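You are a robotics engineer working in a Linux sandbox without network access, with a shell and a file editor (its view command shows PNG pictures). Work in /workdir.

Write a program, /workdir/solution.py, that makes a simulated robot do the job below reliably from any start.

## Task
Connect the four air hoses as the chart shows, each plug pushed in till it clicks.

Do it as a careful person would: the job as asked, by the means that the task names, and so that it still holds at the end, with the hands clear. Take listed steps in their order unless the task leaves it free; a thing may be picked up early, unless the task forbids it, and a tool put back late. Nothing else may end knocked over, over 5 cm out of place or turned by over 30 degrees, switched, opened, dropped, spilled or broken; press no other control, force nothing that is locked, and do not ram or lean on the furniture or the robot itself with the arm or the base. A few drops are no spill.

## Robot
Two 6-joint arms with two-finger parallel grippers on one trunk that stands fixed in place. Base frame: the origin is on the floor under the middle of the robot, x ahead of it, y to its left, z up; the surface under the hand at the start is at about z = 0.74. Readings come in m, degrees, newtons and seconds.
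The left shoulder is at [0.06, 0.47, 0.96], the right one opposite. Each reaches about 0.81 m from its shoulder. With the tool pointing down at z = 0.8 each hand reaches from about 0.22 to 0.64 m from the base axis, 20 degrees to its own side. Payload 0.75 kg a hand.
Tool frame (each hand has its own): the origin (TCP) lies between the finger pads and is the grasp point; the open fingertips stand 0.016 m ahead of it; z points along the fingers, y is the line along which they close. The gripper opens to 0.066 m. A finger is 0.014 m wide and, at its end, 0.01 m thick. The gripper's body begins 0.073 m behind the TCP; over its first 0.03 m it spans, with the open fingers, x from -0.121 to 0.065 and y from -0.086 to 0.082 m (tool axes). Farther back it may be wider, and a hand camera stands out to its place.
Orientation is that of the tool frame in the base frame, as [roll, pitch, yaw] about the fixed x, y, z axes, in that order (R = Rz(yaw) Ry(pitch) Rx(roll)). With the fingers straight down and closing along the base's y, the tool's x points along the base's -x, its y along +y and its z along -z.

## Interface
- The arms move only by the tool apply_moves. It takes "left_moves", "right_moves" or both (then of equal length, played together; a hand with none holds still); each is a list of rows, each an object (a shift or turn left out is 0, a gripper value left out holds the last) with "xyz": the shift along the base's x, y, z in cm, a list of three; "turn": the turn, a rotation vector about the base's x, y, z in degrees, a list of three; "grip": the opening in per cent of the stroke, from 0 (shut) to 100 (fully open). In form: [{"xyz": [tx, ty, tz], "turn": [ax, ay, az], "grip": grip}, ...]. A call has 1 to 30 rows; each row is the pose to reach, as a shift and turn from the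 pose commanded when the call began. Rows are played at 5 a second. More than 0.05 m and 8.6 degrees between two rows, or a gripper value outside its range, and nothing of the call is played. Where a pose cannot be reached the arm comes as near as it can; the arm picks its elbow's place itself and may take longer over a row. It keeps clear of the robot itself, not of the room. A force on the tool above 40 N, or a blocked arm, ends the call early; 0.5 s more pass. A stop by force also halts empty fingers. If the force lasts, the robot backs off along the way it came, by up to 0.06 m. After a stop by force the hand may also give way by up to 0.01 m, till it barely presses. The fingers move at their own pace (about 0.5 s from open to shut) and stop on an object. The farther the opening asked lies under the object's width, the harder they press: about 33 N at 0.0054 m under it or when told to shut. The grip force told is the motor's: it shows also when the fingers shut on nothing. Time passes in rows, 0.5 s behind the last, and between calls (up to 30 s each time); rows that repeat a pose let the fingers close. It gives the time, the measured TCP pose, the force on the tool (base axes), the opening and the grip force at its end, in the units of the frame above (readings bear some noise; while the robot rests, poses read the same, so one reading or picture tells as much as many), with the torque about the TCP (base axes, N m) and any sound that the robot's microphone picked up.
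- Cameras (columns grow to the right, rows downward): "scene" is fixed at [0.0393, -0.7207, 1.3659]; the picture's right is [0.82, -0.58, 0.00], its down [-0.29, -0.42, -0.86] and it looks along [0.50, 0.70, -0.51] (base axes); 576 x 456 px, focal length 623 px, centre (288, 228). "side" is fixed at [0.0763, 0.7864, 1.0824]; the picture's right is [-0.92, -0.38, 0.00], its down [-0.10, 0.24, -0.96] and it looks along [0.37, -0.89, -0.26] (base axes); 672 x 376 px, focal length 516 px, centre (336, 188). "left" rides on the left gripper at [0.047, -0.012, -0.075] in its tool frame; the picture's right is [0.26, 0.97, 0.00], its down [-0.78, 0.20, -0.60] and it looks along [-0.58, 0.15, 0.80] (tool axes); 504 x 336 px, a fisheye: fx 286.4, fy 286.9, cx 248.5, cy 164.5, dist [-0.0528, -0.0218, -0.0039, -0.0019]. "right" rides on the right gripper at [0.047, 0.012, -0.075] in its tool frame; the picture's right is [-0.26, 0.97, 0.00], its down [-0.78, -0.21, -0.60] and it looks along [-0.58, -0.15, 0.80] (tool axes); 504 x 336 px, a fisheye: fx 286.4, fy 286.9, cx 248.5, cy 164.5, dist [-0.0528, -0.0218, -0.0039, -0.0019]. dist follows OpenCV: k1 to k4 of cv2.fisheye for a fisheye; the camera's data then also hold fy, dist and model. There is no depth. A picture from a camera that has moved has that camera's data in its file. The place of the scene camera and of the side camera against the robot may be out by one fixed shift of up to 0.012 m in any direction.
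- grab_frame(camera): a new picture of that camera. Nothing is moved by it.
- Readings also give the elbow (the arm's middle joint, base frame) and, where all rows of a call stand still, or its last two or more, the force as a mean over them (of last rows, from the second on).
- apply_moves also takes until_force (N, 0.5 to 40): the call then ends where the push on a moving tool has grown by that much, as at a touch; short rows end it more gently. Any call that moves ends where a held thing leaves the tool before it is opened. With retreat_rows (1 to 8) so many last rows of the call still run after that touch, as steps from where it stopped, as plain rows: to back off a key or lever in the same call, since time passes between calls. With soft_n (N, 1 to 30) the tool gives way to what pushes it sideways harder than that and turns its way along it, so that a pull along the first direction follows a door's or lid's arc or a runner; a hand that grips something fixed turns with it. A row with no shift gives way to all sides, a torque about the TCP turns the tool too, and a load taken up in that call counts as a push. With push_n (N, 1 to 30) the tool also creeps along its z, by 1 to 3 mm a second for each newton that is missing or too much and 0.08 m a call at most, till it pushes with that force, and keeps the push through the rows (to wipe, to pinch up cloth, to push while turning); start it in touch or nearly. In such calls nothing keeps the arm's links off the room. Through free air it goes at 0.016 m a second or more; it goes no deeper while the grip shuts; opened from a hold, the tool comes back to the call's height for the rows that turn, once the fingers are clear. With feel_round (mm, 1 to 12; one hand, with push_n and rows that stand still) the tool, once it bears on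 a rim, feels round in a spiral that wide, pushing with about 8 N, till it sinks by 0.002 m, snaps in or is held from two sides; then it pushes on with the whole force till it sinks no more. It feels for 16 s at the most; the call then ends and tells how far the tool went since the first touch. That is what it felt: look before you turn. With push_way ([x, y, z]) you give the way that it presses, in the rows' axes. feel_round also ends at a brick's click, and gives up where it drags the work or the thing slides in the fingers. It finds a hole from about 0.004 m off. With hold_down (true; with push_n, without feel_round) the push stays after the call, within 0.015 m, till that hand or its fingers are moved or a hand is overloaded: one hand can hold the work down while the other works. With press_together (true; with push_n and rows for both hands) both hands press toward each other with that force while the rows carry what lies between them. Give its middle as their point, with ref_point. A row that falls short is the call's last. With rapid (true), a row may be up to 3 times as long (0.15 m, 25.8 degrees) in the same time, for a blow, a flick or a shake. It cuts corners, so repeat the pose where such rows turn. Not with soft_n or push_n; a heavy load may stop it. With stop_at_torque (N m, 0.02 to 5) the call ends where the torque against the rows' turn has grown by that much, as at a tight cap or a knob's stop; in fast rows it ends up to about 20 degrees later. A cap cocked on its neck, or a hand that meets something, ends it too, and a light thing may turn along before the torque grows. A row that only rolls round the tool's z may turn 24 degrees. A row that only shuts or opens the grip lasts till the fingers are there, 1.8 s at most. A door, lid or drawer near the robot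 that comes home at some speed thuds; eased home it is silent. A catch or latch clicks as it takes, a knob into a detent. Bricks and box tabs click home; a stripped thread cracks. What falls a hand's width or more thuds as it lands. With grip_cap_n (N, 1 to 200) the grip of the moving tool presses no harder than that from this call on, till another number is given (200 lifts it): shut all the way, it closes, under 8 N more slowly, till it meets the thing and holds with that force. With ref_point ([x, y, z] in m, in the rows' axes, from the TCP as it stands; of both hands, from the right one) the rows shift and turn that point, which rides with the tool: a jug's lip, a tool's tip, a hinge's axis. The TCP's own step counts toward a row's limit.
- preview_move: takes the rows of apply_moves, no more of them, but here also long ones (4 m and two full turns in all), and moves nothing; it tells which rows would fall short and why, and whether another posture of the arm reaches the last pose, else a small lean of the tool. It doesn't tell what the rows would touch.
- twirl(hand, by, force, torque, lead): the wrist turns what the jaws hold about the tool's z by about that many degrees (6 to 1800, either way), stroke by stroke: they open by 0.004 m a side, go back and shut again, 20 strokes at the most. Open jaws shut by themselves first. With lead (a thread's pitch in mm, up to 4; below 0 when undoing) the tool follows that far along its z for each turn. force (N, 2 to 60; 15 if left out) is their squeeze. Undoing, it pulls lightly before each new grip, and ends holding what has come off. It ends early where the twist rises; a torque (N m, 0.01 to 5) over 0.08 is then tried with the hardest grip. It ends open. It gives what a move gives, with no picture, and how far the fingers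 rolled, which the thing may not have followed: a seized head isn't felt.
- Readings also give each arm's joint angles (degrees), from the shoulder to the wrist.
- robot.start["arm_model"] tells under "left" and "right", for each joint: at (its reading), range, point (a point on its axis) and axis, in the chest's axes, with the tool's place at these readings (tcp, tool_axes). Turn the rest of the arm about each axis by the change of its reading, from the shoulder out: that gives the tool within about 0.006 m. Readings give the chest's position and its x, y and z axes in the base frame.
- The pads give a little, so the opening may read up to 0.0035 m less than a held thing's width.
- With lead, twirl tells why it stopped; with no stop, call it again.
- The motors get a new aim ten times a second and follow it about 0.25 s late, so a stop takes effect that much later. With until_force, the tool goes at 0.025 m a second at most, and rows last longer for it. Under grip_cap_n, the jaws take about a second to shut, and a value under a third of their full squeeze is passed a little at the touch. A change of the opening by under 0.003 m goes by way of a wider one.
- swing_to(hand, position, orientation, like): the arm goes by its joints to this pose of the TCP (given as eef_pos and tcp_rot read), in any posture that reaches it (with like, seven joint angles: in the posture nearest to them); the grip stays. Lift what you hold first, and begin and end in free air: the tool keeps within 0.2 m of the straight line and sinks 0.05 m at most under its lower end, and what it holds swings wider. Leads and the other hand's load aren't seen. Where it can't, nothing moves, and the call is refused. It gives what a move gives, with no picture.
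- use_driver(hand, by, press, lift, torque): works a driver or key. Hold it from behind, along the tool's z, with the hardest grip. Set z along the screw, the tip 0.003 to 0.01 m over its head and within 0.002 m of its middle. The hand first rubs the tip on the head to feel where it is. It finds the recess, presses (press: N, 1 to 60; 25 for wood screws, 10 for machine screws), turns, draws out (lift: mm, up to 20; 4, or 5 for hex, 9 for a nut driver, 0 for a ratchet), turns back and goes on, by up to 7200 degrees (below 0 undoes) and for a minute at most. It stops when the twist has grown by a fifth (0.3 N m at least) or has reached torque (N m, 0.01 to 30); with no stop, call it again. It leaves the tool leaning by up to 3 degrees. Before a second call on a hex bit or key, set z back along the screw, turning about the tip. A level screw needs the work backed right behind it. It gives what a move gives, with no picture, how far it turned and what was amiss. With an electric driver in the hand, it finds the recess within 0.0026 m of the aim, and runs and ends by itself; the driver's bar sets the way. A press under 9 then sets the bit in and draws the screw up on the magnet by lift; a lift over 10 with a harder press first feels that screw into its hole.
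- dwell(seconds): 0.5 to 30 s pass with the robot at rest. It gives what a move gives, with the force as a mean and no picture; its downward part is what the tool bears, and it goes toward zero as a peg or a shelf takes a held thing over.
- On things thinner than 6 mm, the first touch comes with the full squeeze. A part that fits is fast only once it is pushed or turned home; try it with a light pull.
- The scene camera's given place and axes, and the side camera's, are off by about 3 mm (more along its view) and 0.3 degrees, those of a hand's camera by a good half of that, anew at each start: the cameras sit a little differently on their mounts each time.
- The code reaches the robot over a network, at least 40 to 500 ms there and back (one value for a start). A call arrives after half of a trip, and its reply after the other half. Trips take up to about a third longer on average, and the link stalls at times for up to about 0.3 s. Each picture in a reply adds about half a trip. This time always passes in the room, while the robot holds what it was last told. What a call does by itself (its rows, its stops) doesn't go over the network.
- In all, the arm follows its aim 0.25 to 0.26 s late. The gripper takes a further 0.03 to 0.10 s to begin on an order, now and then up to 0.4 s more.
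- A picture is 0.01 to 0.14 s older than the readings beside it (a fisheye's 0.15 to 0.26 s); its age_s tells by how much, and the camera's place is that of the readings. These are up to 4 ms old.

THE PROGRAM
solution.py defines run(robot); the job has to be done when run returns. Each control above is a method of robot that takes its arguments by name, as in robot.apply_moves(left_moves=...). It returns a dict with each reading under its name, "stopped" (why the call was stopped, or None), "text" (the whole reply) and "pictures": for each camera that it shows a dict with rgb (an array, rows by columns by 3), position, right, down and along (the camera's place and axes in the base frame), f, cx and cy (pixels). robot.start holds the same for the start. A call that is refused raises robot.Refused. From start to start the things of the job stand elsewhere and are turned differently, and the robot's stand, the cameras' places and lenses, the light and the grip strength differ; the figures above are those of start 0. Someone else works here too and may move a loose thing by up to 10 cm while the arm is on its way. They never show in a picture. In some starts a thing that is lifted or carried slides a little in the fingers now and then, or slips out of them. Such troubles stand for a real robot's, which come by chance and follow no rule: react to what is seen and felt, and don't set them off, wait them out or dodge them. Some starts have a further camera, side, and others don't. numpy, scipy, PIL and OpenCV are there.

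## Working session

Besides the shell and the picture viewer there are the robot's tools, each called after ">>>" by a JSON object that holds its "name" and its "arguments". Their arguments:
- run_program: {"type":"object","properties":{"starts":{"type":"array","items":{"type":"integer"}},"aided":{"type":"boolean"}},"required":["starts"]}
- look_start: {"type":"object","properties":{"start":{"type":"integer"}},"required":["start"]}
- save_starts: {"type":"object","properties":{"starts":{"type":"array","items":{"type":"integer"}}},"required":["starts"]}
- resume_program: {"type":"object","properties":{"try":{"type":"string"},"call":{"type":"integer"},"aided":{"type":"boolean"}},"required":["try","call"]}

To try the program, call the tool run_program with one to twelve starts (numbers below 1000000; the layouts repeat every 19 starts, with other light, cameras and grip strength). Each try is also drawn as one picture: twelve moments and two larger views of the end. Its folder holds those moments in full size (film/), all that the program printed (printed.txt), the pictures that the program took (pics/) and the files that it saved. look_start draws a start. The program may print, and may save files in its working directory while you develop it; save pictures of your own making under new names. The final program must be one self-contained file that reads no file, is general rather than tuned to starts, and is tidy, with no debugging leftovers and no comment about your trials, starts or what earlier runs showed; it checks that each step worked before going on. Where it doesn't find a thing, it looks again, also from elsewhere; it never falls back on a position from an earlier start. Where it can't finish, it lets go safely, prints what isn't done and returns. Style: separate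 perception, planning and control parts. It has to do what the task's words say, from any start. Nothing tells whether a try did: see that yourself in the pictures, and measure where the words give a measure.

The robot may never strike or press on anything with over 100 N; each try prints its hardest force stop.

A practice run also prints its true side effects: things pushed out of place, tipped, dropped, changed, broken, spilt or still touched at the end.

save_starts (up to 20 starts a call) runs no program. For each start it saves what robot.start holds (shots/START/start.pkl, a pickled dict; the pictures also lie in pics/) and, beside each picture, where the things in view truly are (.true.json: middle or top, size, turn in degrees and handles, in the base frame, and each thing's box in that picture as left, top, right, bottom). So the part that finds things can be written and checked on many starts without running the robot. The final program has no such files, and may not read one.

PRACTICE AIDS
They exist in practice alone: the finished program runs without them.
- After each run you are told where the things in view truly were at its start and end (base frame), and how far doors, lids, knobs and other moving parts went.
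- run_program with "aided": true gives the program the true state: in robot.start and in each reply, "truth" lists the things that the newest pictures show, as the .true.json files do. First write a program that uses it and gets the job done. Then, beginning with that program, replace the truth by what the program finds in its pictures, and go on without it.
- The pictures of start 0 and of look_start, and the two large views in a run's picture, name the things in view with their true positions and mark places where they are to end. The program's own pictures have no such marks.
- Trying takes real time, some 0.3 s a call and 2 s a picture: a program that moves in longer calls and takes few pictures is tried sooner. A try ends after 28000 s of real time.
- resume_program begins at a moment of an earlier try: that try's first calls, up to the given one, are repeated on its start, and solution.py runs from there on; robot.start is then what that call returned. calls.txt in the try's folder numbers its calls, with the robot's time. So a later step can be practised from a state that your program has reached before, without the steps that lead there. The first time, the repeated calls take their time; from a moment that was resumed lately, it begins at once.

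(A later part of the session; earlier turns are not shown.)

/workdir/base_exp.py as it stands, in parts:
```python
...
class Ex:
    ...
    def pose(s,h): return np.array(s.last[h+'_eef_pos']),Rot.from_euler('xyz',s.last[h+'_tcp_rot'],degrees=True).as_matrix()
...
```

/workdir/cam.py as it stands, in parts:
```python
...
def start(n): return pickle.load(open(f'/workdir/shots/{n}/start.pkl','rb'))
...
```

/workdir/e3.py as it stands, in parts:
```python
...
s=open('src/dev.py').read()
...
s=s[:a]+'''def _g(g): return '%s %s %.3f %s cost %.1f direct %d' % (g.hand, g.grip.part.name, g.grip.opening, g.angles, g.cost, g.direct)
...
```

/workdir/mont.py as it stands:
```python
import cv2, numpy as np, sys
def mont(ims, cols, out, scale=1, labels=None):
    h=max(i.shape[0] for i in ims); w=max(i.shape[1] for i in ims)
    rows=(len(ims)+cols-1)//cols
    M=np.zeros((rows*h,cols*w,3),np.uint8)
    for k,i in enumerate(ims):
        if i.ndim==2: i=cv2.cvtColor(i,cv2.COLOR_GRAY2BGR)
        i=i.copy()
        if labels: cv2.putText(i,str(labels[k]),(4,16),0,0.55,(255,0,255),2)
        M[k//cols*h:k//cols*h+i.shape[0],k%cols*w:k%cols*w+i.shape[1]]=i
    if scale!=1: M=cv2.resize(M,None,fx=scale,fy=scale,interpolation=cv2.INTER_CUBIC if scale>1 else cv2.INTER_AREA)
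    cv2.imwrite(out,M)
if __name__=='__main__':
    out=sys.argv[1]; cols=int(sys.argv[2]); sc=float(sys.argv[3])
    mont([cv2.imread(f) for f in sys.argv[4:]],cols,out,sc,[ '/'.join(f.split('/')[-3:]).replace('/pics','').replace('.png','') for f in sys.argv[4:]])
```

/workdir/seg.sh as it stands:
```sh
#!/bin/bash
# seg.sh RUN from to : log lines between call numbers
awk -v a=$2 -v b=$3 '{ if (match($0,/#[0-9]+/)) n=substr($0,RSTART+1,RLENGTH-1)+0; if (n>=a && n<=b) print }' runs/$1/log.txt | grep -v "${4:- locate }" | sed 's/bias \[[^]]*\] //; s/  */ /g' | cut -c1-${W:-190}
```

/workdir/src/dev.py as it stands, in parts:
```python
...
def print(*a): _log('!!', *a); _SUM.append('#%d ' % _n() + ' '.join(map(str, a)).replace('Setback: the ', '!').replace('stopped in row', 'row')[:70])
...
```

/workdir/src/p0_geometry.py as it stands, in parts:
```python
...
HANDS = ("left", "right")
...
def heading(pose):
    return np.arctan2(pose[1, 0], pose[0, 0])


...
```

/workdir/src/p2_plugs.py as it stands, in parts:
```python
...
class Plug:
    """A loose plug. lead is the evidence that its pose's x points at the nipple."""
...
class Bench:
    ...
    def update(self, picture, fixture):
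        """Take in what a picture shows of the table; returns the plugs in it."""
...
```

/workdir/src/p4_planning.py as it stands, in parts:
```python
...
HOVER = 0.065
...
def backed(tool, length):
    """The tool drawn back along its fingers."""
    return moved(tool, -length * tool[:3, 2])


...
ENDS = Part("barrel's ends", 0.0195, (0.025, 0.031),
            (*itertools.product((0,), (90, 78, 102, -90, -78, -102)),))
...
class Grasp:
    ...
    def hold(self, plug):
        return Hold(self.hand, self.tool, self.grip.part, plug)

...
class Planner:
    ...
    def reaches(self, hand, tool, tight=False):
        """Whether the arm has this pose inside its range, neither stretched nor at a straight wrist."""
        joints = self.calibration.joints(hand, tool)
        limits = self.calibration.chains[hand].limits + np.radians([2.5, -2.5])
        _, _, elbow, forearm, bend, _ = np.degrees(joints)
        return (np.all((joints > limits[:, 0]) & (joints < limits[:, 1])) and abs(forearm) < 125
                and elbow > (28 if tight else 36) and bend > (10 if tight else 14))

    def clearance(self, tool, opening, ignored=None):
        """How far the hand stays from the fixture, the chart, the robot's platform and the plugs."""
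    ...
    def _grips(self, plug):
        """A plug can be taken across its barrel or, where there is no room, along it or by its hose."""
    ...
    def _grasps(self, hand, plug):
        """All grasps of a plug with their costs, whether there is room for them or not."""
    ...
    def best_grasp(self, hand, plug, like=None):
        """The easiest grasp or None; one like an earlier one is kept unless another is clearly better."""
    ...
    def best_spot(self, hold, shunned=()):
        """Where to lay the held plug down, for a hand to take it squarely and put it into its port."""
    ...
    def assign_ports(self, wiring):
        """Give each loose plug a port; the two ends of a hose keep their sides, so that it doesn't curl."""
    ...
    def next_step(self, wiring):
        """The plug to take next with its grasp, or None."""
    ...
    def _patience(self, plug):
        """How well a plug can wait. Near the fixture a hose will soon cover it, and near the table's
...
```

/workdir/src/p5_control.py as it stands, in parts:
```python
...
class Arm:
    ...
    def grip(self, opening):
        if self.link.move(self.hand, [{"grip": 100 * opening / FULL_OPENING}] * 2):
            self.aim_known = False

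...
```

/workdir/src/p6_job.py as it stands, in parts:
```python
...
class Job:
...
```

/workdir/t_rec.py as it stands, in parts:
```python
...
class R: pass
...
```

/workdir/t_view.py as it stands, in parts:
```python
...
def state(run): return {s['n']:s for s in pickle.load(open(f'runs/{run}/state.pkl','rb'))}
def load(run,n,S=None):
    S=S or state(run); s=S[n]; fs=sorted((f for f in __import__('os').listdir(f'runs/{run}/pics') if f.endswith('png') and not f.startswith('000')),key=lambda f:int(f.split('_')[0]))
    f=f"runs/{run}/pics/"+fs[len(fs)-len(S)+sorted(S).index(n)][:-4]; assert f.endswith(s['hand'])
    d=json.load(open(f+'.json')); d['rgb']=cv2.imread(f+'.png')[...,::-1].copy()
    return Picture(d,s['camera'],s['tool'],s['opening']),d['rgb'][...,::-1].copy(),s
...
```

View /workdir/v/a.png

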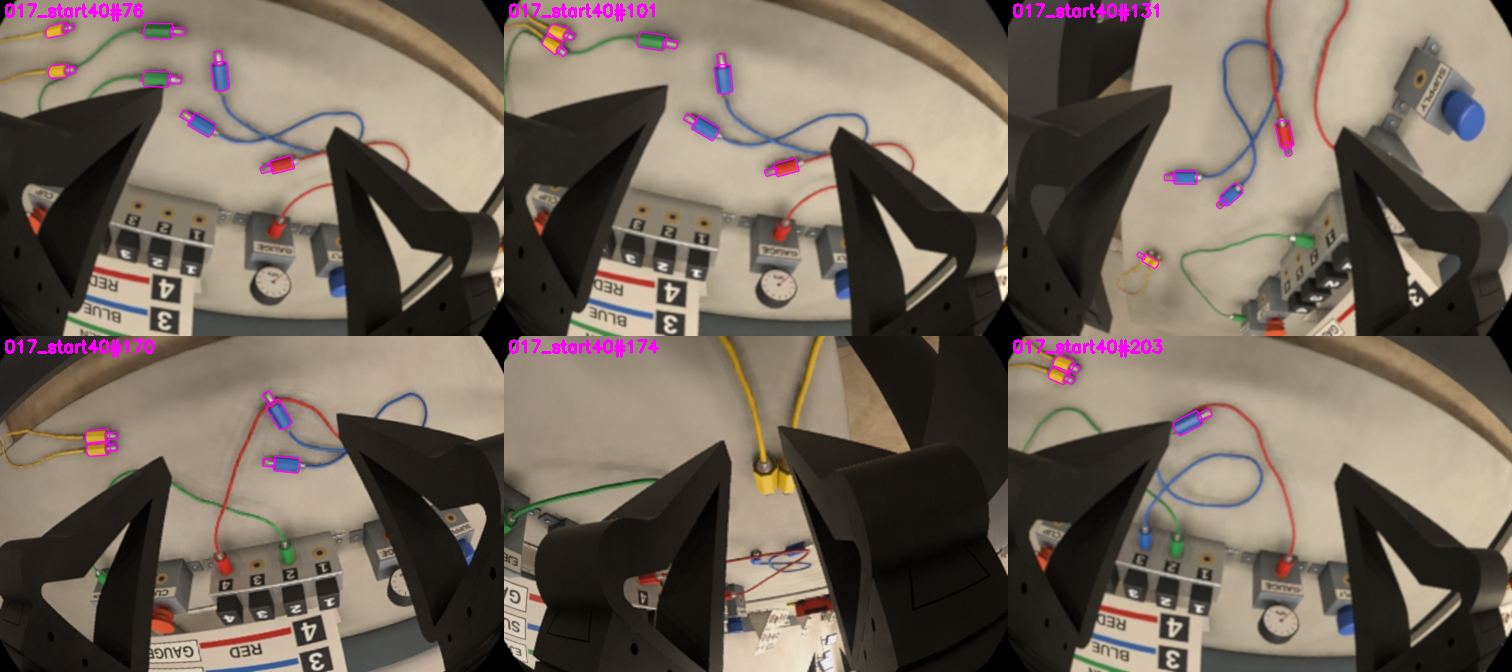

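```bash
cd /workdir && W=170 ./seg.sh 017_start40 170 255 | grep -v "^ *#[0-9]* l t=" | head -120; python t_view.py 017_start40:206,208,220,222,225,229,233,235,240,242,246,252
```

```text
 #170 plugs y6 0.279 -0.216 0.748 73 l1.8; y2 0.294 -0.223 0.748 76 l1.8; b0 0.317 -0.001 0.748 -163 l2.5; b4 0.380 -0.005 0.748 -110 l2.5 
STEP #170 ('yellow', 6, '(0.2786 -0.2163 0.7477) yaw 73.0 pitch 0.3', 'right hose 0.020 (28, 0, 0) cost 8.9 direct 0')
 known b0 0.317 -0.001 0.748 -163 l2.5; b4 0.380 -0.005 0.748 -110 l2.5; y2 0.294 -0.223 0.748 76 l1.8; y6 0.279 -0.216 0.748 73 l1.8 stale []
 #171 r t=355 [ 273.08 -347.51 814.48] miss [0.03 0.02 0.69] F [ 6.4 -0.1 -4.4] w 0.0197
 #172 plugs 
 #173 r t=357 [ 272.71 -331.42 813.6 ] miss [-0.38 0.14 -0.2 ] F [ 1.3 -1. 4. ] w 0.0197
 #174 plugs y6 0.290 -0.210 0.748 -25 l0.2 
 #176 r t=368 [ 306.68 -174.08 823.65] miss [0.01 0.04 0.94] F [-7.1 -9.6 1.8] w 0.0368
 #177 plugs 
!! Setback: the yellow plug isn't where it was.
 #178 r t=374 [260.06 -19.62 959.55] miss [ 0.02 0.36 -0.45] F [ 1.9 2.1 -4.5] w 0.0656
 #179 plugs y6 0.279 -0.216 0.748 73 l1.0; y2 0.294 -0.223 0.748 75 l2.5; b 0.380 -0.005 0.748 -110 l1.0; b0 0.317 -0.001 0.748 -163 l2.5 
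STEP #179 ('blue', 4, '(0.3804 -0.0051 0.7476) yaw -110.0 pitch -0.3', 'left barrel 0.031 (35, 0, 0) cost 1.2 direct 1')
 known b0 0.317 -0.001 0.748 -163 l2.5; y2 0.294 -0.223 0.748 75 l2.5; y6 0.279 -0.216 0.748 73 l1.0; b4 0.380 -0.005 0.748 -110 l1.0 stale []
 #180 r t=382 [ 341.47 -358.03 958.27] miss [ 1.5 2.01 -1.73] F [9.4 4.7 1.3] w 0.0656
 #182 plugs b0 0.317 -0.001 0.749 -161 l2.2; b4 0.379 -0.006 0.748 -110 l1.7 
 REGARD left barrel 0.031 (35, 0, 0) cost 1.2 direct 1 (0.3792 -0.0064 0.7484) yaw -110.5 pitch -0.2 grip (0.3799 -0.0045 0.7484) yaw -110.5 pitch -0.2
 #184 plugs b4 0.380 -0.005 0.749 -110 l1.9; b0 0.316 -0.002 0.748 -162 l1.9 
 REGARD left barrel 0.031 (35, 0, 0) cost 1.2 direct 1 (0.3796 -0.0054 0.7489) yaw -110.1 pitch -0.1 grip (0.3803 -0.0035 0.7489) yaw -110.1 pitch -0.1
 #186 grip 0 0.0155 F [ 3. -1.8 1.7] (0.3853 0.0012 0.7591) yaw 70.5 pitch -35.3
 #188 held [-2.29 0.59 13.07] lean 35.7 yaw 0.9 firm True snared False w 0.0155
 #191 held [-1.92 0.49 12.44] lean 35.0 yaw 0.3 firm True snared False w 0.0155
 SIGHT (array([-17.76, 0.03, 0.36]), -16)
 #193 held [-1.71 0.44 12.12] lean 35.0 yaw 0.5 firm True snared False w 0.0155
 SIGHT (array([-6.9 , 1.21, 0.65]), -16)
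 #195 press 5 miss [0.34 0.13 0.04] [ 0.06 0.1 -0.25] lack [-1.43 -0.42 -1.21 -0.4 0.09 -0.38] F [-14.7 19.1 4.8] w 0.0155
 ENTER True [7.32 0.19 0.46] nudge [0. 0.5]
 #196 press 9 miss [-1.3 -0.24 0.33] [-0.33 0.16 -0.7 ] lack [-2.77 -0.61 -0.88 -0.75 -0.72 -0.86] F [-21. 24.2 7.2] w 0.0155
 #197 heard: snap
 #197 press 14 miss [-0.6 0.17 0.24] [-0.07 0.07 0.02] lack [-4.08 -0.45 -1.53 -1. -0.21 -0.3 ] F [-21.4 19.9 5.8] w 0.0155
 #198 press 0 miss [-0.1 -0.02 0.53] [-0.21 0.02 -0.49] lack [-0.02 -1.54 -0.29 -0.09 -0.54 -0.47] F [-2.3 1.4 0.2] w 0.0155
 PUSH True [13.29 0.28 0.44]
 #199 grip 0.0265 0.0266 F [-0.4 0.6 -1.3] (0.4833 -0.0701 0.7894) yaw -169.3 pitch -33.5
 #201 PORTS {4: np.float64(13.7)}
 #203 plugs y2 0.295 -0.223 0.748 75 l2.3; y6 0.280 -0.216 0.748 73 l1.8; b 0.335 -0.038 0.748 130 l0.5 
STEP #203 ('yellow', 6, '(0.2797 -0.2164 0.7479) yaw 73.3 pitch 0.4', 'right hose 0.020 (28, 0, 0) cost 8.6 direct 0')
 known y2 0.295 -0.223 0.748 75 l2.3; y6 0.280 -0.216 0.748 73 l1.8; b0 0.335 -0.038 0.748 130 l0.5 stale []
 #205 r t=435 [ 274.95 -334.44 813.62] miss [ 0.28 0.76 -0.18] F [1.6 0.4 3.4] w 0.0195
 #206 plugs b0 0.334 -0.027 0.749 149 l1.5 
 REGARD right hose 0.020 (28, 0, 0) cost 8.6 direct 0 (0.2797 -0.2164 0.7479) yaw 73.3 pitch 0.4 grip (0.2777 -0.2957 0.7425) yaw 83.3 pitch 0.0
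 #207 r t=438 [ 276.3 -313.33 774.31] miss [ 0.59 -0.88 0.25] F [-4.6 -2.4 5.3] w 0.0195
 #208 plugs b0 0.336 -0.023 0.749 128 l1.8 
 REGARD right hose 0.020 (28, 0, 0) cost 8.7 direct 0 (0.2797 -0.2164 0.7479) yaw 73.3 pitch 0.4 grip (0.2771 -0.3006 0.7425) yaw 82.9 pitch 0.0
 #209 r t=442 [ 277.31 -308.44 757.68] miss [ 1.21 -0.38 1.27] F [-3.8 -6.2 10.7] w 0.02
 #210 grip 0 0.0026 F [-4.3 -3.8 7. ] (0.2770 -0.3075 0.7577) yaw -97.2 pitch -28.1
 #211 r t=446 [ 274.08 -306.84 782.46] miss [-2.83 0.73 -0.2 ] F [ 3.8 1.5 -6.9] w 0.0025
 #211 held [-76.33 9.4 51.55] lean 27.6 yaw -9.4 firm False snared False w 0.0025
 LAY (0.4024 0.0150 0.7480) yaw 66.9 pitch 0.0 doubtful False
 #212 r t=452 [390.19 -75.74 780.28] miss [ 0.32 0.43 -0.18] F [2.1 2.3 5.4] w 0.0025
 #212 held [-76.33 9.4 51.55] lean 27.6 yaw -9.4 firm False snared False w 0.0025
!! Setback: the right arm didn't get where it should.
 LAY (0.4174 -0.1950 0.7480) yaw 47.5 pitch 0.0 doubtful False
 #215 r t=461 [ 373.58 -277.72 781.22] miss [-1.64 -0.9 0.77] F [1. 1. 2.6] w 0.0025
 #215 held [-76.33 9.4 51.55] lean 27.6 yaw -9.4 firm False snared False w 0.0025
 #216 r t=463 [ 376.94 -275.59 758.39] miss [ 1.72 1.23 -0.06] F [-6.3 -4.3 6.5] w 0.0025
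 #217 grip 0.0135 0.0135 F [-5.2 -2.4 3.6] (0.3772 -0.2754 0.7582) yaw -123.3 pitch -27.5
 #218 r t=466 [ 365.44 -291.42 797.26] miss [-0.23 1.26 -0.85] F [ 6.9 3.2 -6.7] w 0.0135
 #219 r t=470 [ 249.93 -299.12 970.9 ] miss [-0.1 0.87 0.9 ] F [ 0.4 0.9 -6.1] w 0.0653
 #220 plugs y 0.385 -0.302 0.748 -110 l1.0; b0 0.332 -0.033 0.748 138 l2.1 
 #221 r t=473 [ 321.09 -340.15 941.77] miss [ 1.07 -0.16 1.77] F [5.2 3.6 2. ] w 0.0653
 #222 plugs y 0.386 -0.301 0.748 -110 l2.0 
 #223 plugs b0 0.332 -0.040 0.748 128 l2.0 
 #224 r t=479 [ 340.01 -359.86 959.32] miss [ 0.03 0.18 -0.68] F [-8.1 -2.6 -3.2] w 0.0653
 #225 plugs y 0.384 -0.304 0.748 -110 l2.5; b0 0.332 -0.035 0.748 136 l2.3 
STEP #225 ('yellow', 2, '(0.3836 -0.3039 0.7480) yaw -110.5 pitch -0.1', 'right barrel 0.031 (28, 0, 0) cost 0.0 direct 1')
 known b0 0.332 -0.035 0.748 136 l2.3; y2 0.384 -0.304 0.748 -110 l2.5 stale []
 #226 r t=488 [ 396.3 -268.09 815.86] miss [-0.65 0.24 0.06] F [-8.5 -7.2 3. ] w 0.031
 #227 plugs y2 0.385 -0.303 0.749 -111 l2.2 
 REGARD right barrel 0.028 (28, 0, 0) cost 5.2 direct 1 (0.3849 -0.3031 0.7488) yaw -110.5 pitch -1.4 grip (0.3856 -0.3012 0.7489) yaw -110.5 pitch -1.4
 #228 r t=491 [ 391.46 -285.75 779.84] miss [0.12 0.23 0.27] F [2.2 1.9 3. ] w 0.0285
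 #229 plugs y2 0.385 -0.303 0.749 -110 l2.1 
 REGARD right barrel 0.028 (28, 0, 0) cost 5.2 direct 1 (0.3849 -0.3032 0.7494) yaw -110.2 pitch -1.6 grip (0.3856 -0.3013 0.7494) yaw -110.2 pitch -1.6
 #230 r t=494 [ 390.65 -298.45 762.49] miss [ 2.69 -3.36 0.58] F [2.9 2. 3.7] w 0.0277
 #231 grip 0 0.016 F [ 0.4 -1.6 6.8] (0.3914 -0.2997 0.7626) yaw 69.4 pitch -28.2
 #232 r t=498 [ 390.31 -299.1 787.52] miss [-1.13 0.67 -0.09] F [ 6.7 6.6 -6.7] w 0.0159
 #233 held [-5.17 0.51 17.62] lean 30.6 yaw -1.3 firm False snared True w 0.0159
!! Setback: the yellow plug can't be put in as it is held.
 LAY (0.3324 -0.3300 0.7480) yaw -119.5 pitch 0.0 doubtful False
 #234 heard: pop
 #234 r t=501 [ 335.86 -323.25 782.99] miss [0.01 0.89 0.07] F [2.2 3.2 3.4] w 0.016
 #235 held [-5.96 0.31 19.13] lean 28.9 yaw -0.8 firm False snared True w 0.016
 #236 r t=504 [ 336.21 -323.4 762.39] miss [0.36 0.73 1.46] F [-4.8 -3.3 7.7] w 0.016
 #237 grip 0.027 0.0267 F [-4.1 -1.8 4.2] (0.3365 -0.3239 0.7612) yaw 60.5 pitch -29.7
 #238 r t=507 [ 348.03 -305.39 799.96] miss [ 0.5 -0.88 -0.3 ] F [ 0.1 -1. -6.7] w 0.0267
INSPECT #238
 #239 r t=512 [406.7 -80.78 889.3 ] miss [-0.76 -0.81 -0.7 ] F [ 0.6 1.9 -5.8] w 0.0657
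 #240 PORTS {3: np.float64(14.6), 5: np.float64(14.4), 4: np.float64(13.7)}
 #241 r t=515 [407.01 38.8 890.64] miss [-0.45 -1.23 0.64] F [-10.3 -18.4 -1.8] w 0.0657
 #242 PORTS {1: np.float64(12.8)}
 #243 r t=520 [ 408.38 -279.64 890.53] miss [0.91 0.34 0.53] F [ 8.3 7. -3. ] w 0.0658
 #244 PORTS {7: None}
 #245 r t=524 [260.93 -19.81 957.24] miss [ 0.9 0.16 -2.76] F [ -6.1 -11.9 -3.5] w 0.0656
 #246 plugs y 0.330 -0.082 0.748 -164 l0.3; b0 0.333 -0.027 0.748 138 l2.5 
 #247 plugs y 0.321 -0.092 0.748 89 l0.2 
 #248 r t=528 [ 320.41 -197.62 938.68] miss [ 0.38 2.36 -1.32] F [ 7.7 8.5 -0.5] w 0.066
 #249 plugs 
 #250 r t=534 [ 339.84 -359.67 959.51] miss [-0.13 0.37 -0.49] F [ 8.3 4.3 -0.5] w 0.066
 #251 heard: thud, thud, thud
 #252 plugs 
STEP #252 ('yellow', 2, '(0.3206 -0.0918 0.7477) yaw 88.5 pitch 0.3', 'right barrel 0.031 (35, 0, 0) cost 1.4 direct 1')
 known y2 0.321 -0.092 0.748 89 l0.2 stale []
 #254 r t=546 [ 319.53 -138.51 810.43] miss [ 0.13 -0.12 -0.92] F [1.5 0. 3.2] w 0.0305
 #255 plugs b 0.312 -0.087 0.748 159 l1.0 
!! Setback: the yellow plug isn't where it was.
```

View /workdir/v/a.png

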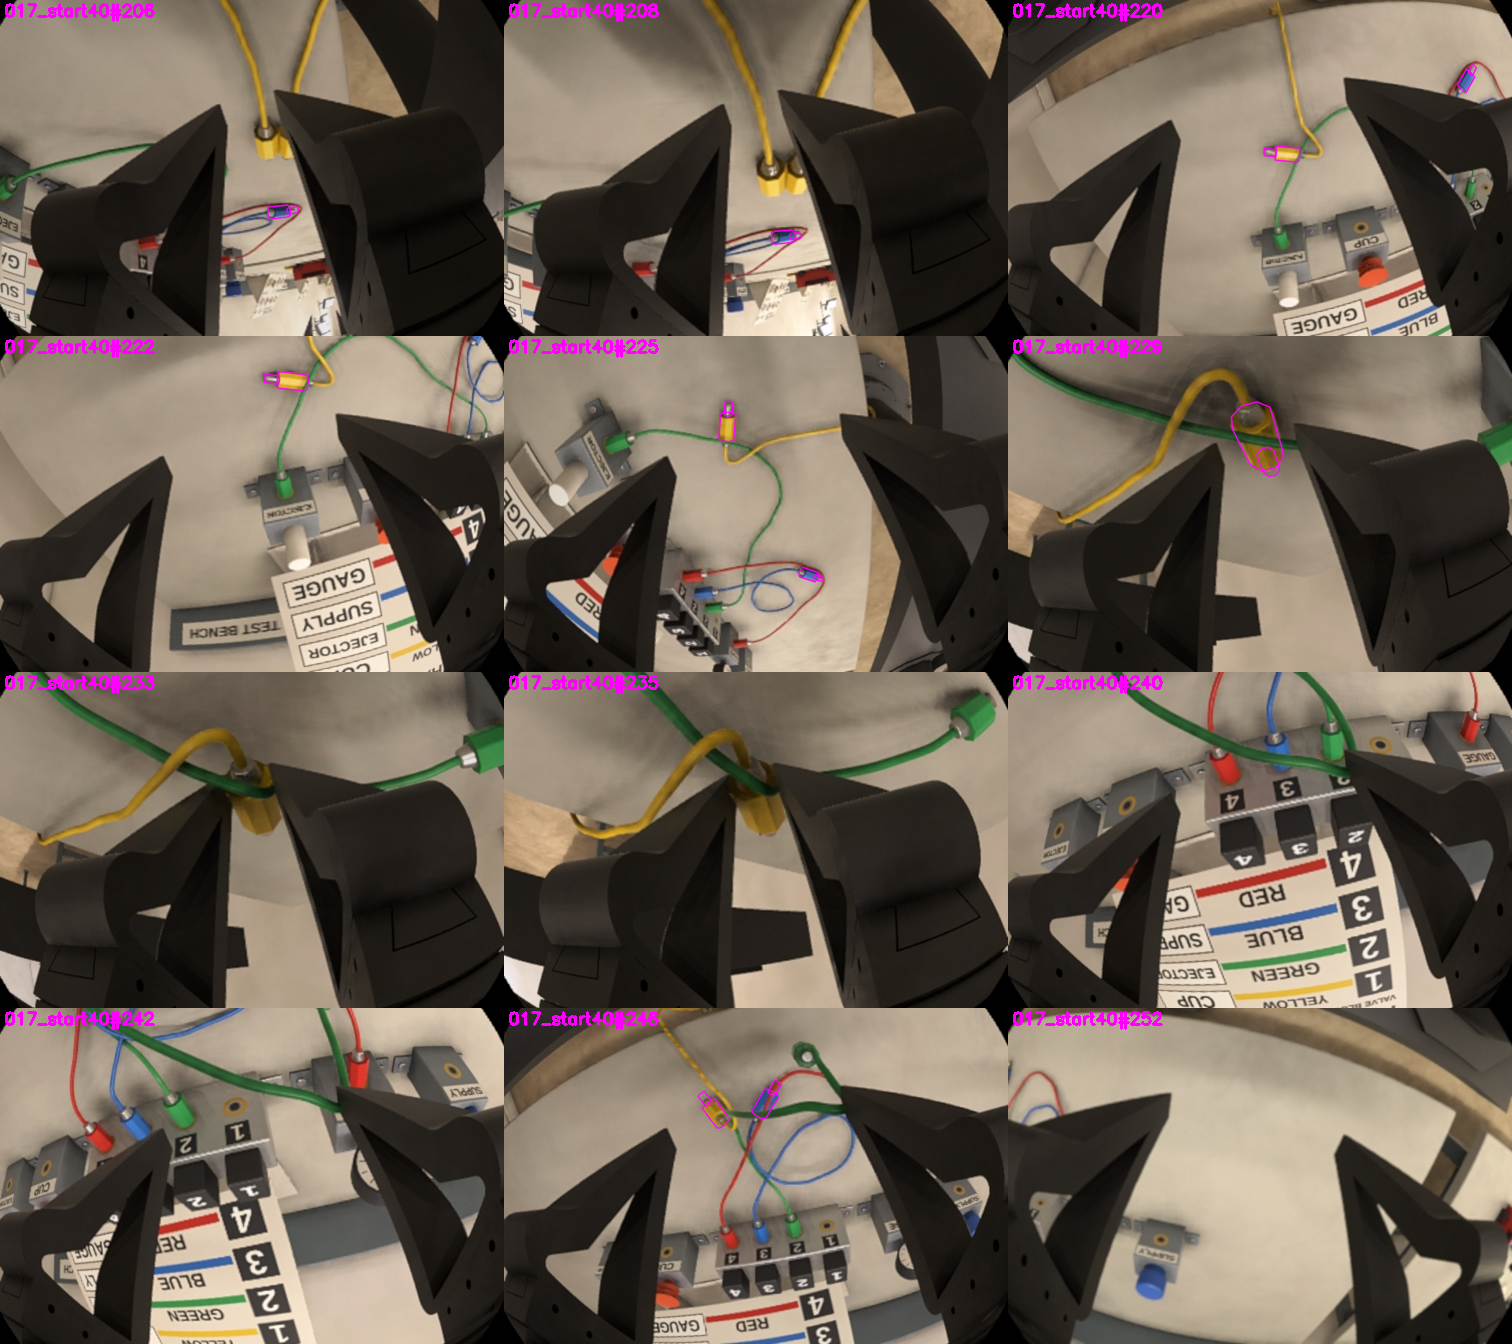

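```bash
cd /workdir && cat t_rec.py | head -30; cat t_plan.py; sed -n 1,120p src/p0_geometry.py
```

```text
import pickle,sys,os
exec(''.join(open('src/'+f).read() for f in sorted(os.listdir('src')) if f[0]=='p'))
np.set_printoptions(precision=2,suppress=True,linewidth=200)
class R: pass
def read_pose(s,h): return frame(Rotation.from_euler('xyz',s[h+'_tcp_rot'],degrees=True).as_matrix(),s[h+'_eef_pos'])
def chains(s):
    chest=frame(nearest_rotation(np.array(s['chest axes']).T),s['chest position']); return {h:Chain(s['arm_model'][h],chest) for h in HANDS}
def moves(run):
    L=pickle.load(open(f'runs/{run}/log.pkl','rb')); ch=chains(L[0][2]); C={h:read_pose(L[0][2],h) for h in HANDS}; out=[]; last=L[0][2]
    for n,(k,a,r) in enumerate(L):
        if k=='swing_to': C[a['hand']]=frame(Rotation.from_euler('xyz',a['orientation'],degrees=True).as_matrix(),a['position'])
        if k=='apply_moves':
            for h in HANDS:
                if h+'_moves' in a:
                    P=[frame(turn(np.radians(w.get('turn',[0,0,0])),1.0)@C[h][:3,:3],C[h][:3,3]+np.array(w.get('xyz',[0,0,0]))/100) for w in a[h+'_moves']]
                    aims=np.array([ch[h].solve(p) for p in [C[h]]+P]); C[h]=read_pose(r,h) if r['stopped'] else P[-1]
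                    out.append(dict(n=n,h=h,aims=aims,q0=ch[h].solve(read_pose(last,h)),q=ch[h].solve(read_pose(r,h)),qr=np.radians(r[h+'_joint angles'])[Chain.JOINTS],F=np.array(r.get(h+'_mean force') or r[h+'_wrist_force']),T=np.array(r[h+'_torque']),ch=ch[h],stopped=r['stopped']))
        if 'left_eef_pos' in r: last=r
    return out
if __name__=='__main__':
    for m in moves(sys.argv[1]):
        if int(sys.argv[2])<=m['n']<=int(sys.argv[3]):
            print(m['n'],m['h'][0],'q',np.degrees(m['q']),'q-qr',np.degrees(m['q']-m['qr']),'dq',np.degrees(m['q']-m['q0']),'lack',np.degrees(m['aims'][-1]-m['q']),m['F'])
import pickle,time,sys
src=''.join(open('src/'+f).read() for f in sorted(__import__('os').listdir('src')) if f[0]=='p')
exec(src)
from cam import truth
np.set_printoptions(precision=2,suppress=True,linewidth=190)
YC=dict(zip(range(19),[0,.1,-.05,0,-.1,.05,.05,.05,-.05,0,-.1,0,0,-.05,-.1,0,-.05,0,-.1]))
WIRING={'yellow':(2,6),'green':(3,7),'blue':(4,0),'red':(5,1)}
class R: pass
for n in map(int,sys.argv[1:]):
    r=R(); r.start=pickle.load(open(f'shots/{n}/start.pkl','rb')); job=Job(r); cal,b,pl=job.calibration,job.bench,job.planner
    cal.values[24]=(0.555 if n in(9,11,12,15,17) else 0.505)-0.53; cal.values[25]=YC[n]
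    for t in truth(n):
        if 'plug' in t['name']:
            c=t['name'].split()[0]; yaw=np.radians((t['yaw']+90)%180-90+(90 if c in('yellow','green') else -90))
            b.loose.append(Plug(c,twisted(lying_pose(*t['centre'][:2],yaw),np.r_[-0.003,0,0,0,0,0]),1,0.2))
    print('layout',n,cal.fixture[:2,3],len(job._views(LOOK_OUTS)),[sum(job._is_free(h,p) for p in calibration_poses(h,cal.fixture)) for h in HANDS],len(job._face_views((0.1,0.89,26))))
    for k in range(20):
        t=time.time(); st=pl.next_step(WIRING)
        if st is None: print('   STUCK' if b.loose else '   done',[(p.colour,p.pose[:2,3]) for p in b.loose]); break
        p,g=st.plug,st.grasp; hold=g.hold(p); hold.firm=g.grip.part is SIDES and abs(g.angles[1])<15
        a=hold.firm and pl.approach_with(hold,True); t1=time.time()
        spot=None if a else pl.best_spot(hold)
        print('  ',p.colour,p.port,p.pose[:2,3],'%.0f'%np.degrees(heading(p.pose)),g.hand,g.grip.part.name,g.grip.opening,g.angles,'%.1f'%g.cost,g.direct,'roll',a and round(np.degrees(a.roll)),'' if spot is None else ('spot',spot[:2,3],round(np.degrees(heading(spot)))),'t %.1f'%(t1-t))
        pl.note(st,False,not a)
        if a: b.loose.remove(p); b.home[p.port]=p.colour
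        elif spot is None: print('NO SPOT'); break
        else: p.pose=spot
"""Connects four air hoses between a valve block and four devices, as the hose chart shows.

Geometry    frames, arm kinematics and the measures of plugs, fixture and gripper
Perception  finds fixture, chart and plugs in the hand cameras and calibrates the arms on the way
Planning    chooses the next plug, the arm, the grasp and, where needed, a place to hand it over
Control     moves the soft arms precisely, picks, lays down and inserts plugs
Job         repeats look, plan and act until every plug is seen to be home

Lengths are in metres, angles in radians unless a name says otherwise, poses are 4 x 4 matrices.
"""
import functools
import itertools
from dataclasses import dataclass, replace

import cv2
import numpy as np
from scipy.ndimage import map_coordinates
from scipy.optimize import linear_sum_assignment
from scipy.spatial.transform import Rotation

# ======================================================================================
# Geometry
# ======================================================================================

HANDS = ("left", "right")
SIDE = {"left": 1, "right": -1}
COLOURS = ("red", "yellow", "green", "blue")
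X, Y, Z = np.eye(3)

TABLE_Z = 0.74
TABLE_DEPTH = 0.285  # From the fixture's face to the table's near edge.

# Plug frame: origin in the middle of the eight-sided barrel, x toward the nipple.
BARREL_RADIUS = 0.008
BARREL_HALF = 0.014
PLUG_TIP = 0.028
PLUG_TAIL = -0.022
NIPPLE_LENGTH = PLUG_TIP - BARREL_HALF
HOSE_LENGTH = 0.45
HOSE_RADIUS = 0.0025

# Fixture frame: origin on the common face, in the middle of the row of ports; x points inward.
PORT_HEIGHT = 0.04
PORT_Y = np.array([0.285, 0.172, 0.066, 0.022, -0.022, -0.066, -0.172, -0.285])
VALVE_PORTS = (2, 3, 4, 5)
DEVICE_PORTS = (0, 1, 6, 7)
RING_RADII = (0.0104, 0.00655, 0.0042)
NUMBER_PLATE = (0.00975, 0.0172, 0.0372)
NAME_PLATE = (0.0289, 0.0193, 0.0364)
FIXTURE_BOXES = np.array(
    [[(0.0, -0.088, -0.04), (0.045, 0.088, 0.04)], [(0.005, -0.082, 0.04), (0.04, 0.082, 0.07)],
     [(0.011, -0.337, -0.04), (0.035, 0.337, -0.034)]]
    + [[(0.0, y - 0.03, -0.04), (0.045, y + 0.03, 0.04)] for y in PORT_Y[list(DEVICE_PORTS)]]
    + [[(front, PORT_Y[port] - half, 0.04), (0.042, PORT_Y[port] + half, top)]
       for port, front, half, top in ((0, 0.002, 0.02, 0.082), (1, 0.008, 0.028, 0.108),
                                      (6, 0.002, 0.02, 0.082), (7, 0.01, 0.012, 0.087))])

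# Tool frame: sections of a finger as (z, half width in x, thickness in y).
FINGER_SECTIONS = ((0.016, 0.007, 0.01), (-0.012, 0.014, 0.014), (-0.032, 0.022, 0.025),
                   (-0.05, 0.028, 0.029), (-0.073, 0.021, 0.029))
HAND_BOXES = np.array([[(-0.02, -0.08, -0.099), (0.02, 0.08, -0.073)],
                       [(-0.042, -0.021, -0.135), (0.01, 0.021, -0.099)],
                       [(-0.121, -0.021, -0.137), (-0.068, 0.021, -0.095)],
                       [(0.04, -0.035, -0.095), (0.065, 0.035, -0.072)],
                       [(-0.04, -0.04, -0.22), (0.04, 0.04, -0.135)]])
FULL_OPENING = 0.066


def other_hand(hand):
    return HANDS[1 - HANDS.index(hand)]


def turn(axis, angle):
    return cv2.Rodrigues(np.asarray(axis, float) * angle)[0]


def frame(rotation=np.eye(3), position=(0, 0, 0)):
    pose = np.eye(4)
    pose[:3, :3], pose[:3, 3] = rotation, position
    return pose


def inverse(pose):
    return frame(pose[:3, :3].T, -pose[:3, :3].T @ pose[:3, 3])


def carry(pose, points):
    return np.asarray(points) @ pose[:3, :3].T + pose[:3, 3]


def moved(pose, shift):
    """The pose shifted along the axes that it is given in."""
    return frame(pose[:3, :3], pose[:3, 3] + shift)


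def twisted(pose, twist):
    """The pose shifted and turned (rotation vector) along its own axes."""
    return pose @ frame(turn(twist[3:6], 1.0), twist[:3])


def twist_between(first, second):
    step = inverse(first) @ second
    return np.r_[step[:3, 3], Rotation.from_matrix(step[:3, :3]).as_rotvec()]


def distance(first, second):
    return np.linalg.norm(first[:3, 3] - second[:3, 3])


def heading(pose):
    return np.arctan2(pose[1, 0], pose[0, 0])


def unit(vectors):
    return vectors / np.linalg.norm(vectors, axis=-1, keepdims=True)


def nearest_rotation(matrix):
    left, _, right = np.linalg.svd(matrix)
    return left @ right
```

```bash
cd /workdir && cat > t_state.py <<'EOF'
# rebuild the job's state at a call of a run (hose map replayed from the last pictures)
from t_view import *
WIRING={'yellow':(2,6),'green':(3,7),'blue':(4,0),'red':(5,1)}
def rebuild(run,n,back=8):
    L=pickle.load(open(f'runs/{run}/log.pkl','rb')); S=state(run); r=R(); r.start=L[0][2]
    for c in r.start['pictures']: r.start['pictures'][c]['rgb']=np.full((336,504,3),128,np.uint8)
    job=Job(r); ks=[k for k in sorted(S) if k<=n]; s=S[ks[-1]]
    job.calibration.values=s['values']
    b=job.bench
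    for k in ks[-back:]:
        if S[k]['hold'] is None:
            pic,im,sk=load(run,k,S); b.home=dict(sk['home']); b.loose=[Plug(c,p,2,0.2,port) for c,p,port in sk['loose']]
            b.update(pic,sk['fixture'])
    job.planner.assign_ports(WIRING)
    return job
if __name__=='__main__':
    job=rebuild(sys.argv[1],int(sys.argv[2])); pl=job.planner
    for p in job.bench.loose:
        print(p.colour,p.port,p.pose[:3,3]*1000,round(np.degrees(heading(p.pose))),'patience %.1f'%pl._patience(p),[(g.part.name,g.opening,round(g.cost,1)) for g in pl._grips(p)])
        for h in HANDS:
            g=pl.best_grasp(h,p)
            if g:
                sp=None if g.direct else pl.best_spot(g.hold(p))
                print('   ',h,g.grip.part.name,g.grip.opening,g.angles,'%.1f'%g.cost,g.direct,g.grip.pose[:2,3]*1000,sp is not None and (sp[:2,3]*1000,round(np.degrees(heading(sp)))))
    st=pl.next_step(WIRING); print('->',st and (st.plug.colour,st.plug.port,st.grasp.hand,st.grasp.grip.part.name))
EOF
python t_state.py 017_start40 170; python - <<'EOF'
import sys; sys.argv=['']
from t_state import *
job=rebuild('017_start40',170); pl=job.planner
for p in job.bench.loose:
    if p.colour=='yellow':
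        for h in ['right']:
            for g in sorted(pl._grasps(h,p),key=lambda g:g.cost):
                if g.grip.part is ENDS and g.cost<9:
                    poses=[backed(g.tool,b) for b in (0,HOVER,0.03)]
                    print(p.port,g.angles,round(g.cost,1),[pl.reaches(h,q) for q in poses[:2]],[round(1000*pl.clearance(q,g.grip.opening,p),1) for q in poses])
EOF
```

```text
blue 0 [316.67  -1.1  747.97] -163 patience 4.8 [('barrel', 0.031, np.float64(14.0)), ('barrel', 0.024, np.float64(14.1)), ('barrel', 0.028, np.float64(11.2)), ("barrel's ends", 0.037, np.float64(9.0)), ('hose', 0.02, np.float64(4.1)), ('hose', 0.02, np.float64(4.3)), ('hose', 0.02, np.float64(7.6)), ('hose', 0.02, np.float64(19.0)), ('hose', 0.02, np.float64(11.9))]
    left hose 0.02 (28, 0, 0) 8.3 False [370.7   37.95] (array([ 387.48, -195.  ]), -115)
    right hose 0.02 (8, 0, 180) 12.3 False [370.7   37.95] (array([ 387.48, -210.  ]), -114)
blue 4 [379.97  -5.28 747.58] -110 patience 7.2 [('barrel', 0.031, np.float64(0.0)), ('barrel', 0.024, np.float64(0.6)), ('barrel', 0.028, np.float64(1.2)), ("barrel's ends", 0.037, np.float64(2.0)), ('hose', 0.02, np.float64(6.8)), ('hose', 0.02, np.float64(5.1)), ('hose', 0.02, np.float64(18.9)), ('hose', 0.02, np.float64(18.6)), ('hose', 0.02, np.float64(5.6)), ('hose', 0.02, np.float64(18.3)), ('hose', 0.02, np.float64(9.3))]
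    left barrel 0.031 (35, 0, 0) 1.2 True [380.65  -3.4 ] False
    right barrel 0.031 (0, 0, 0) 5.4 False [380.65  -3.4 ] (array([377.48, -15.  ]), -110)
yellow 2 [ 293.82 -223.21  747.96] 76 patience 9.3 [('barrel', 0.031, np.float64(0.0)), ('barrel', 0.024, np.float64(0.6)), ('barrel', 0.028, np.float64(1.2)), ("barrel's ends", 0.037, np.float64(2.0)), ('hose', 0.02, np.float64(6.1)), ('hose', 0.02, np.float64(5.1)), ('hose', 0.02, np.float64(4.8)), ('hose', 0.02, np.float64(5.3)), ('hose', 0.02, np.float64(5.3)), ('hose', 0.02, np.float64(4.9)), ('hose', 0.02, np.float64(4.9)), ('hose', 0.02, np.float64(5.5)), ('hose', 0.02, np.float64(5.6)), ('hose', 0.02, np.float64(10.8))]
    right barrel's ends 0.037 (28, 0, 90) 6.0 False [ 293.82 -223.21] (array([ 317.48, -255.  ]), 66)
yellow 6 [ 278.42 -216.3   747.75] 73 patience 5.7 [('barrel', 0.031, np.float64(0.0)), ('barrel', 0.024, np.float64(0.6)), ('barrel', 0.028, np.float64(1.2)), ("barrel's ends", 0.037, np.float64(2.0)), ('hose', 0.02, np.float64(6.1)), ('hose', 0.02, np.float64(5.1)), ('hose', 0.02, np.float64(4.7)), ('hose', 0.02, np.float64(5.3)), ('hose', 0.02, np.float64(4.6)), ('hose', 0.02, np.float64(5.4)), ('hose', 0.02, np.float64(5.0)), ('hose', 0.02, np.float64(5.0)), ('hose', 0.02, np.float64(5.1))]
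    right hose 0.02 (28, 0, 0) 9.0 False [ 275.65 -317.9 ] (array([417.48, -45.  ]), 61)
-> ('yellow', 6, 'right', 'hose')
2 (28, 0, 90) 6.0 [np.True_, np.True_] [np.float64(5.2), np.float64(71.4), np.float64(32.2)]
2 (28, 0, -90) 6.0 [np.True_, np.True_] [np.float64(-7.5), np.float64(10.6), np.float64(-13.5)]
2 (22, 0, 90) 6.3 [np.True_, np.True_] [np.float64(4.6), np.float64(88.3), np.float64(31.1)]
2 (22, 0, -90) 6.3 [np.True_, np.True_] [np.float64(0.3), np.float64(23.7), np.float64(-2.3)]
2 (35, 0, 90) 6.4 [np.True_, np.True_] [np.float64(6.1), np.float64(55.9), np.float64(33.5)]
2 (35, 0, -90) 6.4 [np.True_, np.True_] [np.float64(-15.0), np.float64(-6.1), np.float64(-23.2)]
2 (16, 0, 90) 6.6 [np.True_, np.True_] [np.float64(4.0), np.float64(106.1), np.float64(30.1)]
2 (16, 0, -90) 6.6 [np.True_, np.True_] [np.float64(1.8), np.float64(35.5), np.float64(7.5)]
2 (8, 0, 90) 7.0 [np.True_, np.True_] [np.float64(3.3), np.float64(63.8), np.float64(28.8)]
2 (8, 0, -90) 7.0 [np.True_, np.True_] [np.float64(2.4), np.float64(51.7), np.float64(25.8)]
2 (0, 0, 90) 7.4 [np.True_, np.True_] [np.float64(2.8), np.float64(62.6), np.float64(27.6)]
2 (0, 0, -90) 7.4 [np.True_, np.True_] [np.float64(2.8), np.float64(62.6), np.float64(27.6)]
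2 (28, 0, 78) 7.7 [np.True_, np.True_] [np.float64(3.4), np.float64(75.6), np.float64(31.5)]
2 (28, 0, 102) 7.7 [np.True_, np.True_] [np.float64(1.6), np.float64(74.7), np.float64(29.4)]
2 (28, 0, -78) 7.7 [np.True_, np.True_] [np.float64(-3.5), np.float64(10.6), np.float64(-10.4)]
2 (28, 0, -102) 7.7 [np.True_, np.True_] [np.float64(-6.4), np.float64(10.6), np.float64(-12.6)]
2 (22, 0, 78) 8.0 [np.True_, np.True_] [np.float64(2.7), np.float64(90.7), np.float64(30.6)]
2 (22, 0, 102) 8.0 [np.True_, np.True_] [np.float64(1.0), np.float64(91.9), np.float64(28.9)]
2 (22, 0, -78) 8.0 [np.True_, np.True_] [np.float64(-1.6), np.float64(23.7), np.float64(-1.0)]
2 (22, 0, -102) 8.0 [np.True_, np.True_] [np.float64(0.2), np.float64(23.7), np.float64(-1.6)]
2 (35, 0, 78) 8.1 [np.True_, np.True_] [np.float64(4.2), np.float64(62.9), np.float64(32.5)]
2 (35, 0, 102) 8.1 [np.True_, np.True_] [np.float64(2.4), np.float64(58.9), np.float64(30.0)]
2 (35, 0, -78) 8.1 [np.True_, np.True_] [np.float64(-11.3), np.float64(-6.1), np.float64(-22.2)]
2 (35, 0, -102) 8.1 [np.True_, np.True_] [np.float64(-13.4), np.float64(-6.1), np.float64(-22.2)]
2 (16, 0, 78) 8.3 [np.True_, np.True_] [np.float64(2.2), np.float64(101.8), np.float64(29.7)]
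2 (16, 0, 102) 8.3 [np.True_, np.True_] [np.float64(0.4), np.float64(110.5), np.float64(28.6)]
2 (16, 0, -78) 8.3 [np.True_, np.True_] [np.float64(-1.5), np.float64(35.5), np.float64(11.8)]
2 (16, 0, -102) 8.3 [np.True_, np.True_] [np.float64(0.3), np.float64(35.5), np.float64(7.5)]
2 (8, 0, 78) 8.7 [np.True_, np.True_] [np.float64(1.5), np.float64(63.7), np.float64(28.7)]
2 (8, 0, 102) 8.7 [np.True_, np.True_] [np.float64(-0.3), np.float64(63.1), np.float64(28.3)]
2 (8, 0, -78) 8.7 [np.True_, np.True_] [np.float64(-1.2), np.float64(53.4), np.float64(26.3)]
2 (8, 0, -102) 8.7 [np.True_, np.True_] [np.float64(0.5), np.float64(51.5), np.float64(24.9)]
6 (28, 0, 90) 6.0 [np.True_, np.True_] [np.float64(-1.2), np.float64(52.7), np.float64(20.0)]
6 (28, 0, -90) 6.0 [np.True_, np.True_] [np.float64(-23.1), np.float64(3.2), np.float64(-20.5)]
6 (22, 0, 90) 6.3 [np.True_, np.True_] [np.float64(0.1), np.float64(55.2), np.float64(22.1)]
6 (22, 0, -90) 6.3 [np.True_, np.True_] [np.float64(-15.4), np.float64(16.2), np.float64(-8.9)]
6 (35, 0, 90) 6.4 [np.True_, np.True_] [np.float64(-1.6), np.float64(50.1), np.float64(17.2)]
6 (35, 0, -90) 6.4 [np.True_, np.True_] [np.float64(-30.5), np.float64(-8.3), np.float64(-34.4)]
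6 (16, 0, 90) 6.6 [np.True_, np.True_] [np.float64(1.4), np.float64(57.6), np.float64(24.0)]
6 (16, 0, -90) 6.6 [np.True_, np.True_] [np.float64(-5.1), np.float64(29.2), np.float64(1.6)]
6 (8, 0, 90) 7.0 [np.True_, np.True_] [np.float64(2.2), np.float64(60.5), np.float64(25.9)]
6 (8, 0, -90) 7.0 [np.True_, np.True_] [np.float64(3.2), np.float64(46.2), np.float64(15.0)]
6 (0, 0, 90) 7.4 [np.True_, np.True_] [np.float64(2.7), np.float64(62.2), np.float64(27.2)]
6 (0, 0, -90) 7.4 [np.True_, np.True_] [np.float64(2.7), np.float64(62.2), np.float64(27.2)]
6 (28, 0, 78) 7.7 [np.True_, np.True_] [np.float64(-1.7), np.float64(51.8), np.float64(20.1)]
6 (28, 0, 102) 7.7 [np.True_, np.True_] [np.float64(-1.0), np.float64(52.1), np.float64(20.0)]
6 (28, 0, -78) 7.7 [np.True_, np.True_] [np.float64(-20.4), np.float64(7.3), np.float64(-20.5)]
6 (28, 0, -102) 7.7 [np.True_, np.True_] [np.float64(-20.7), np.float64(1.9), np.float64(-20.5)]
6 (22, 0, 78) 8.0 [np.True_, np.True_] [np.float64(-1.7), np.float64(54.8), np.float64(22.1)]
6 (22, 0, 102) 8.0 [np.True_, np.True_] [np.float64(0.0), np.float64(54.8), np.float64(22.1)]
6 (22, 0, -78) 8.0 [np.True_, np.True_] [np.float64(-12.4), np.float64(21.1), np.float64(-8.9)]
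6 (22, 0, -102) 8.0 [np.True_, np.True_] [np.float64(-13.8), np.float64(13.9), np.float64(-8.9)]
6 (35, 0, 78) 8.1 [np.True_, np.True_] [np.float64(-2.7), np.float64(48.4), np.float64(17.3)]
6 (35, 0, 102) 8.1 [np.True_, np.True_] [np.float64(-2.6), np.float64(49.1), np.float64(17.1)]
6 (35, 0, -78) 8.1 [np.True_, np.True_] [np.float64(-28.1), np.float64(-6.3), np.float64(-32.1)]
6 (35, 0, -102) 8.1 [np.True_, np.True_] [np.float64(-27.5), np.float64(-8.8), np.float64(-31.1)]
6 (16, 0, 78) 8.3 [np.True_, np.True_] [np.float64(-1.6), np.float64(57.8), np.float64(24.0)]
6 (16, 0, 102) 8.3 [np.True_, np.True_] [np.float64(0.1), np.float64(57.6), np.float64(23.9)]
6 (16, 0, -78) 8.3 [np.True_, np.True_] [np.float64(-3.3), np.float64(34.9), np.float64(1.6)]
6 (16, 0, -102) 8.3 [np.True_, np.True_] [np.float64(-5.1), np.float64(26.0), np.float64(1.6)]
6 (8, 0, 78) 8.7 [np.True_, np.True_] [np.float64(-1.3), np.float64(60.6), np.float64(25.9)]
6 (8, 0, 102) 8.7 [np.True_, np.True_] [np.float64(0.4), np.float64(60.5), np.float64(25.9)]
6 (8, 0, -78) 8.7 [np.True_, np.True_] [np.float64(1.4), np.float64(48.9), np.float64(16.9)]
6 (8, 0, -102) 8.7 [np.True_, np.True_] [np.float64(-0.4), np.float64(41.5), np.float64(15.0)]
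```

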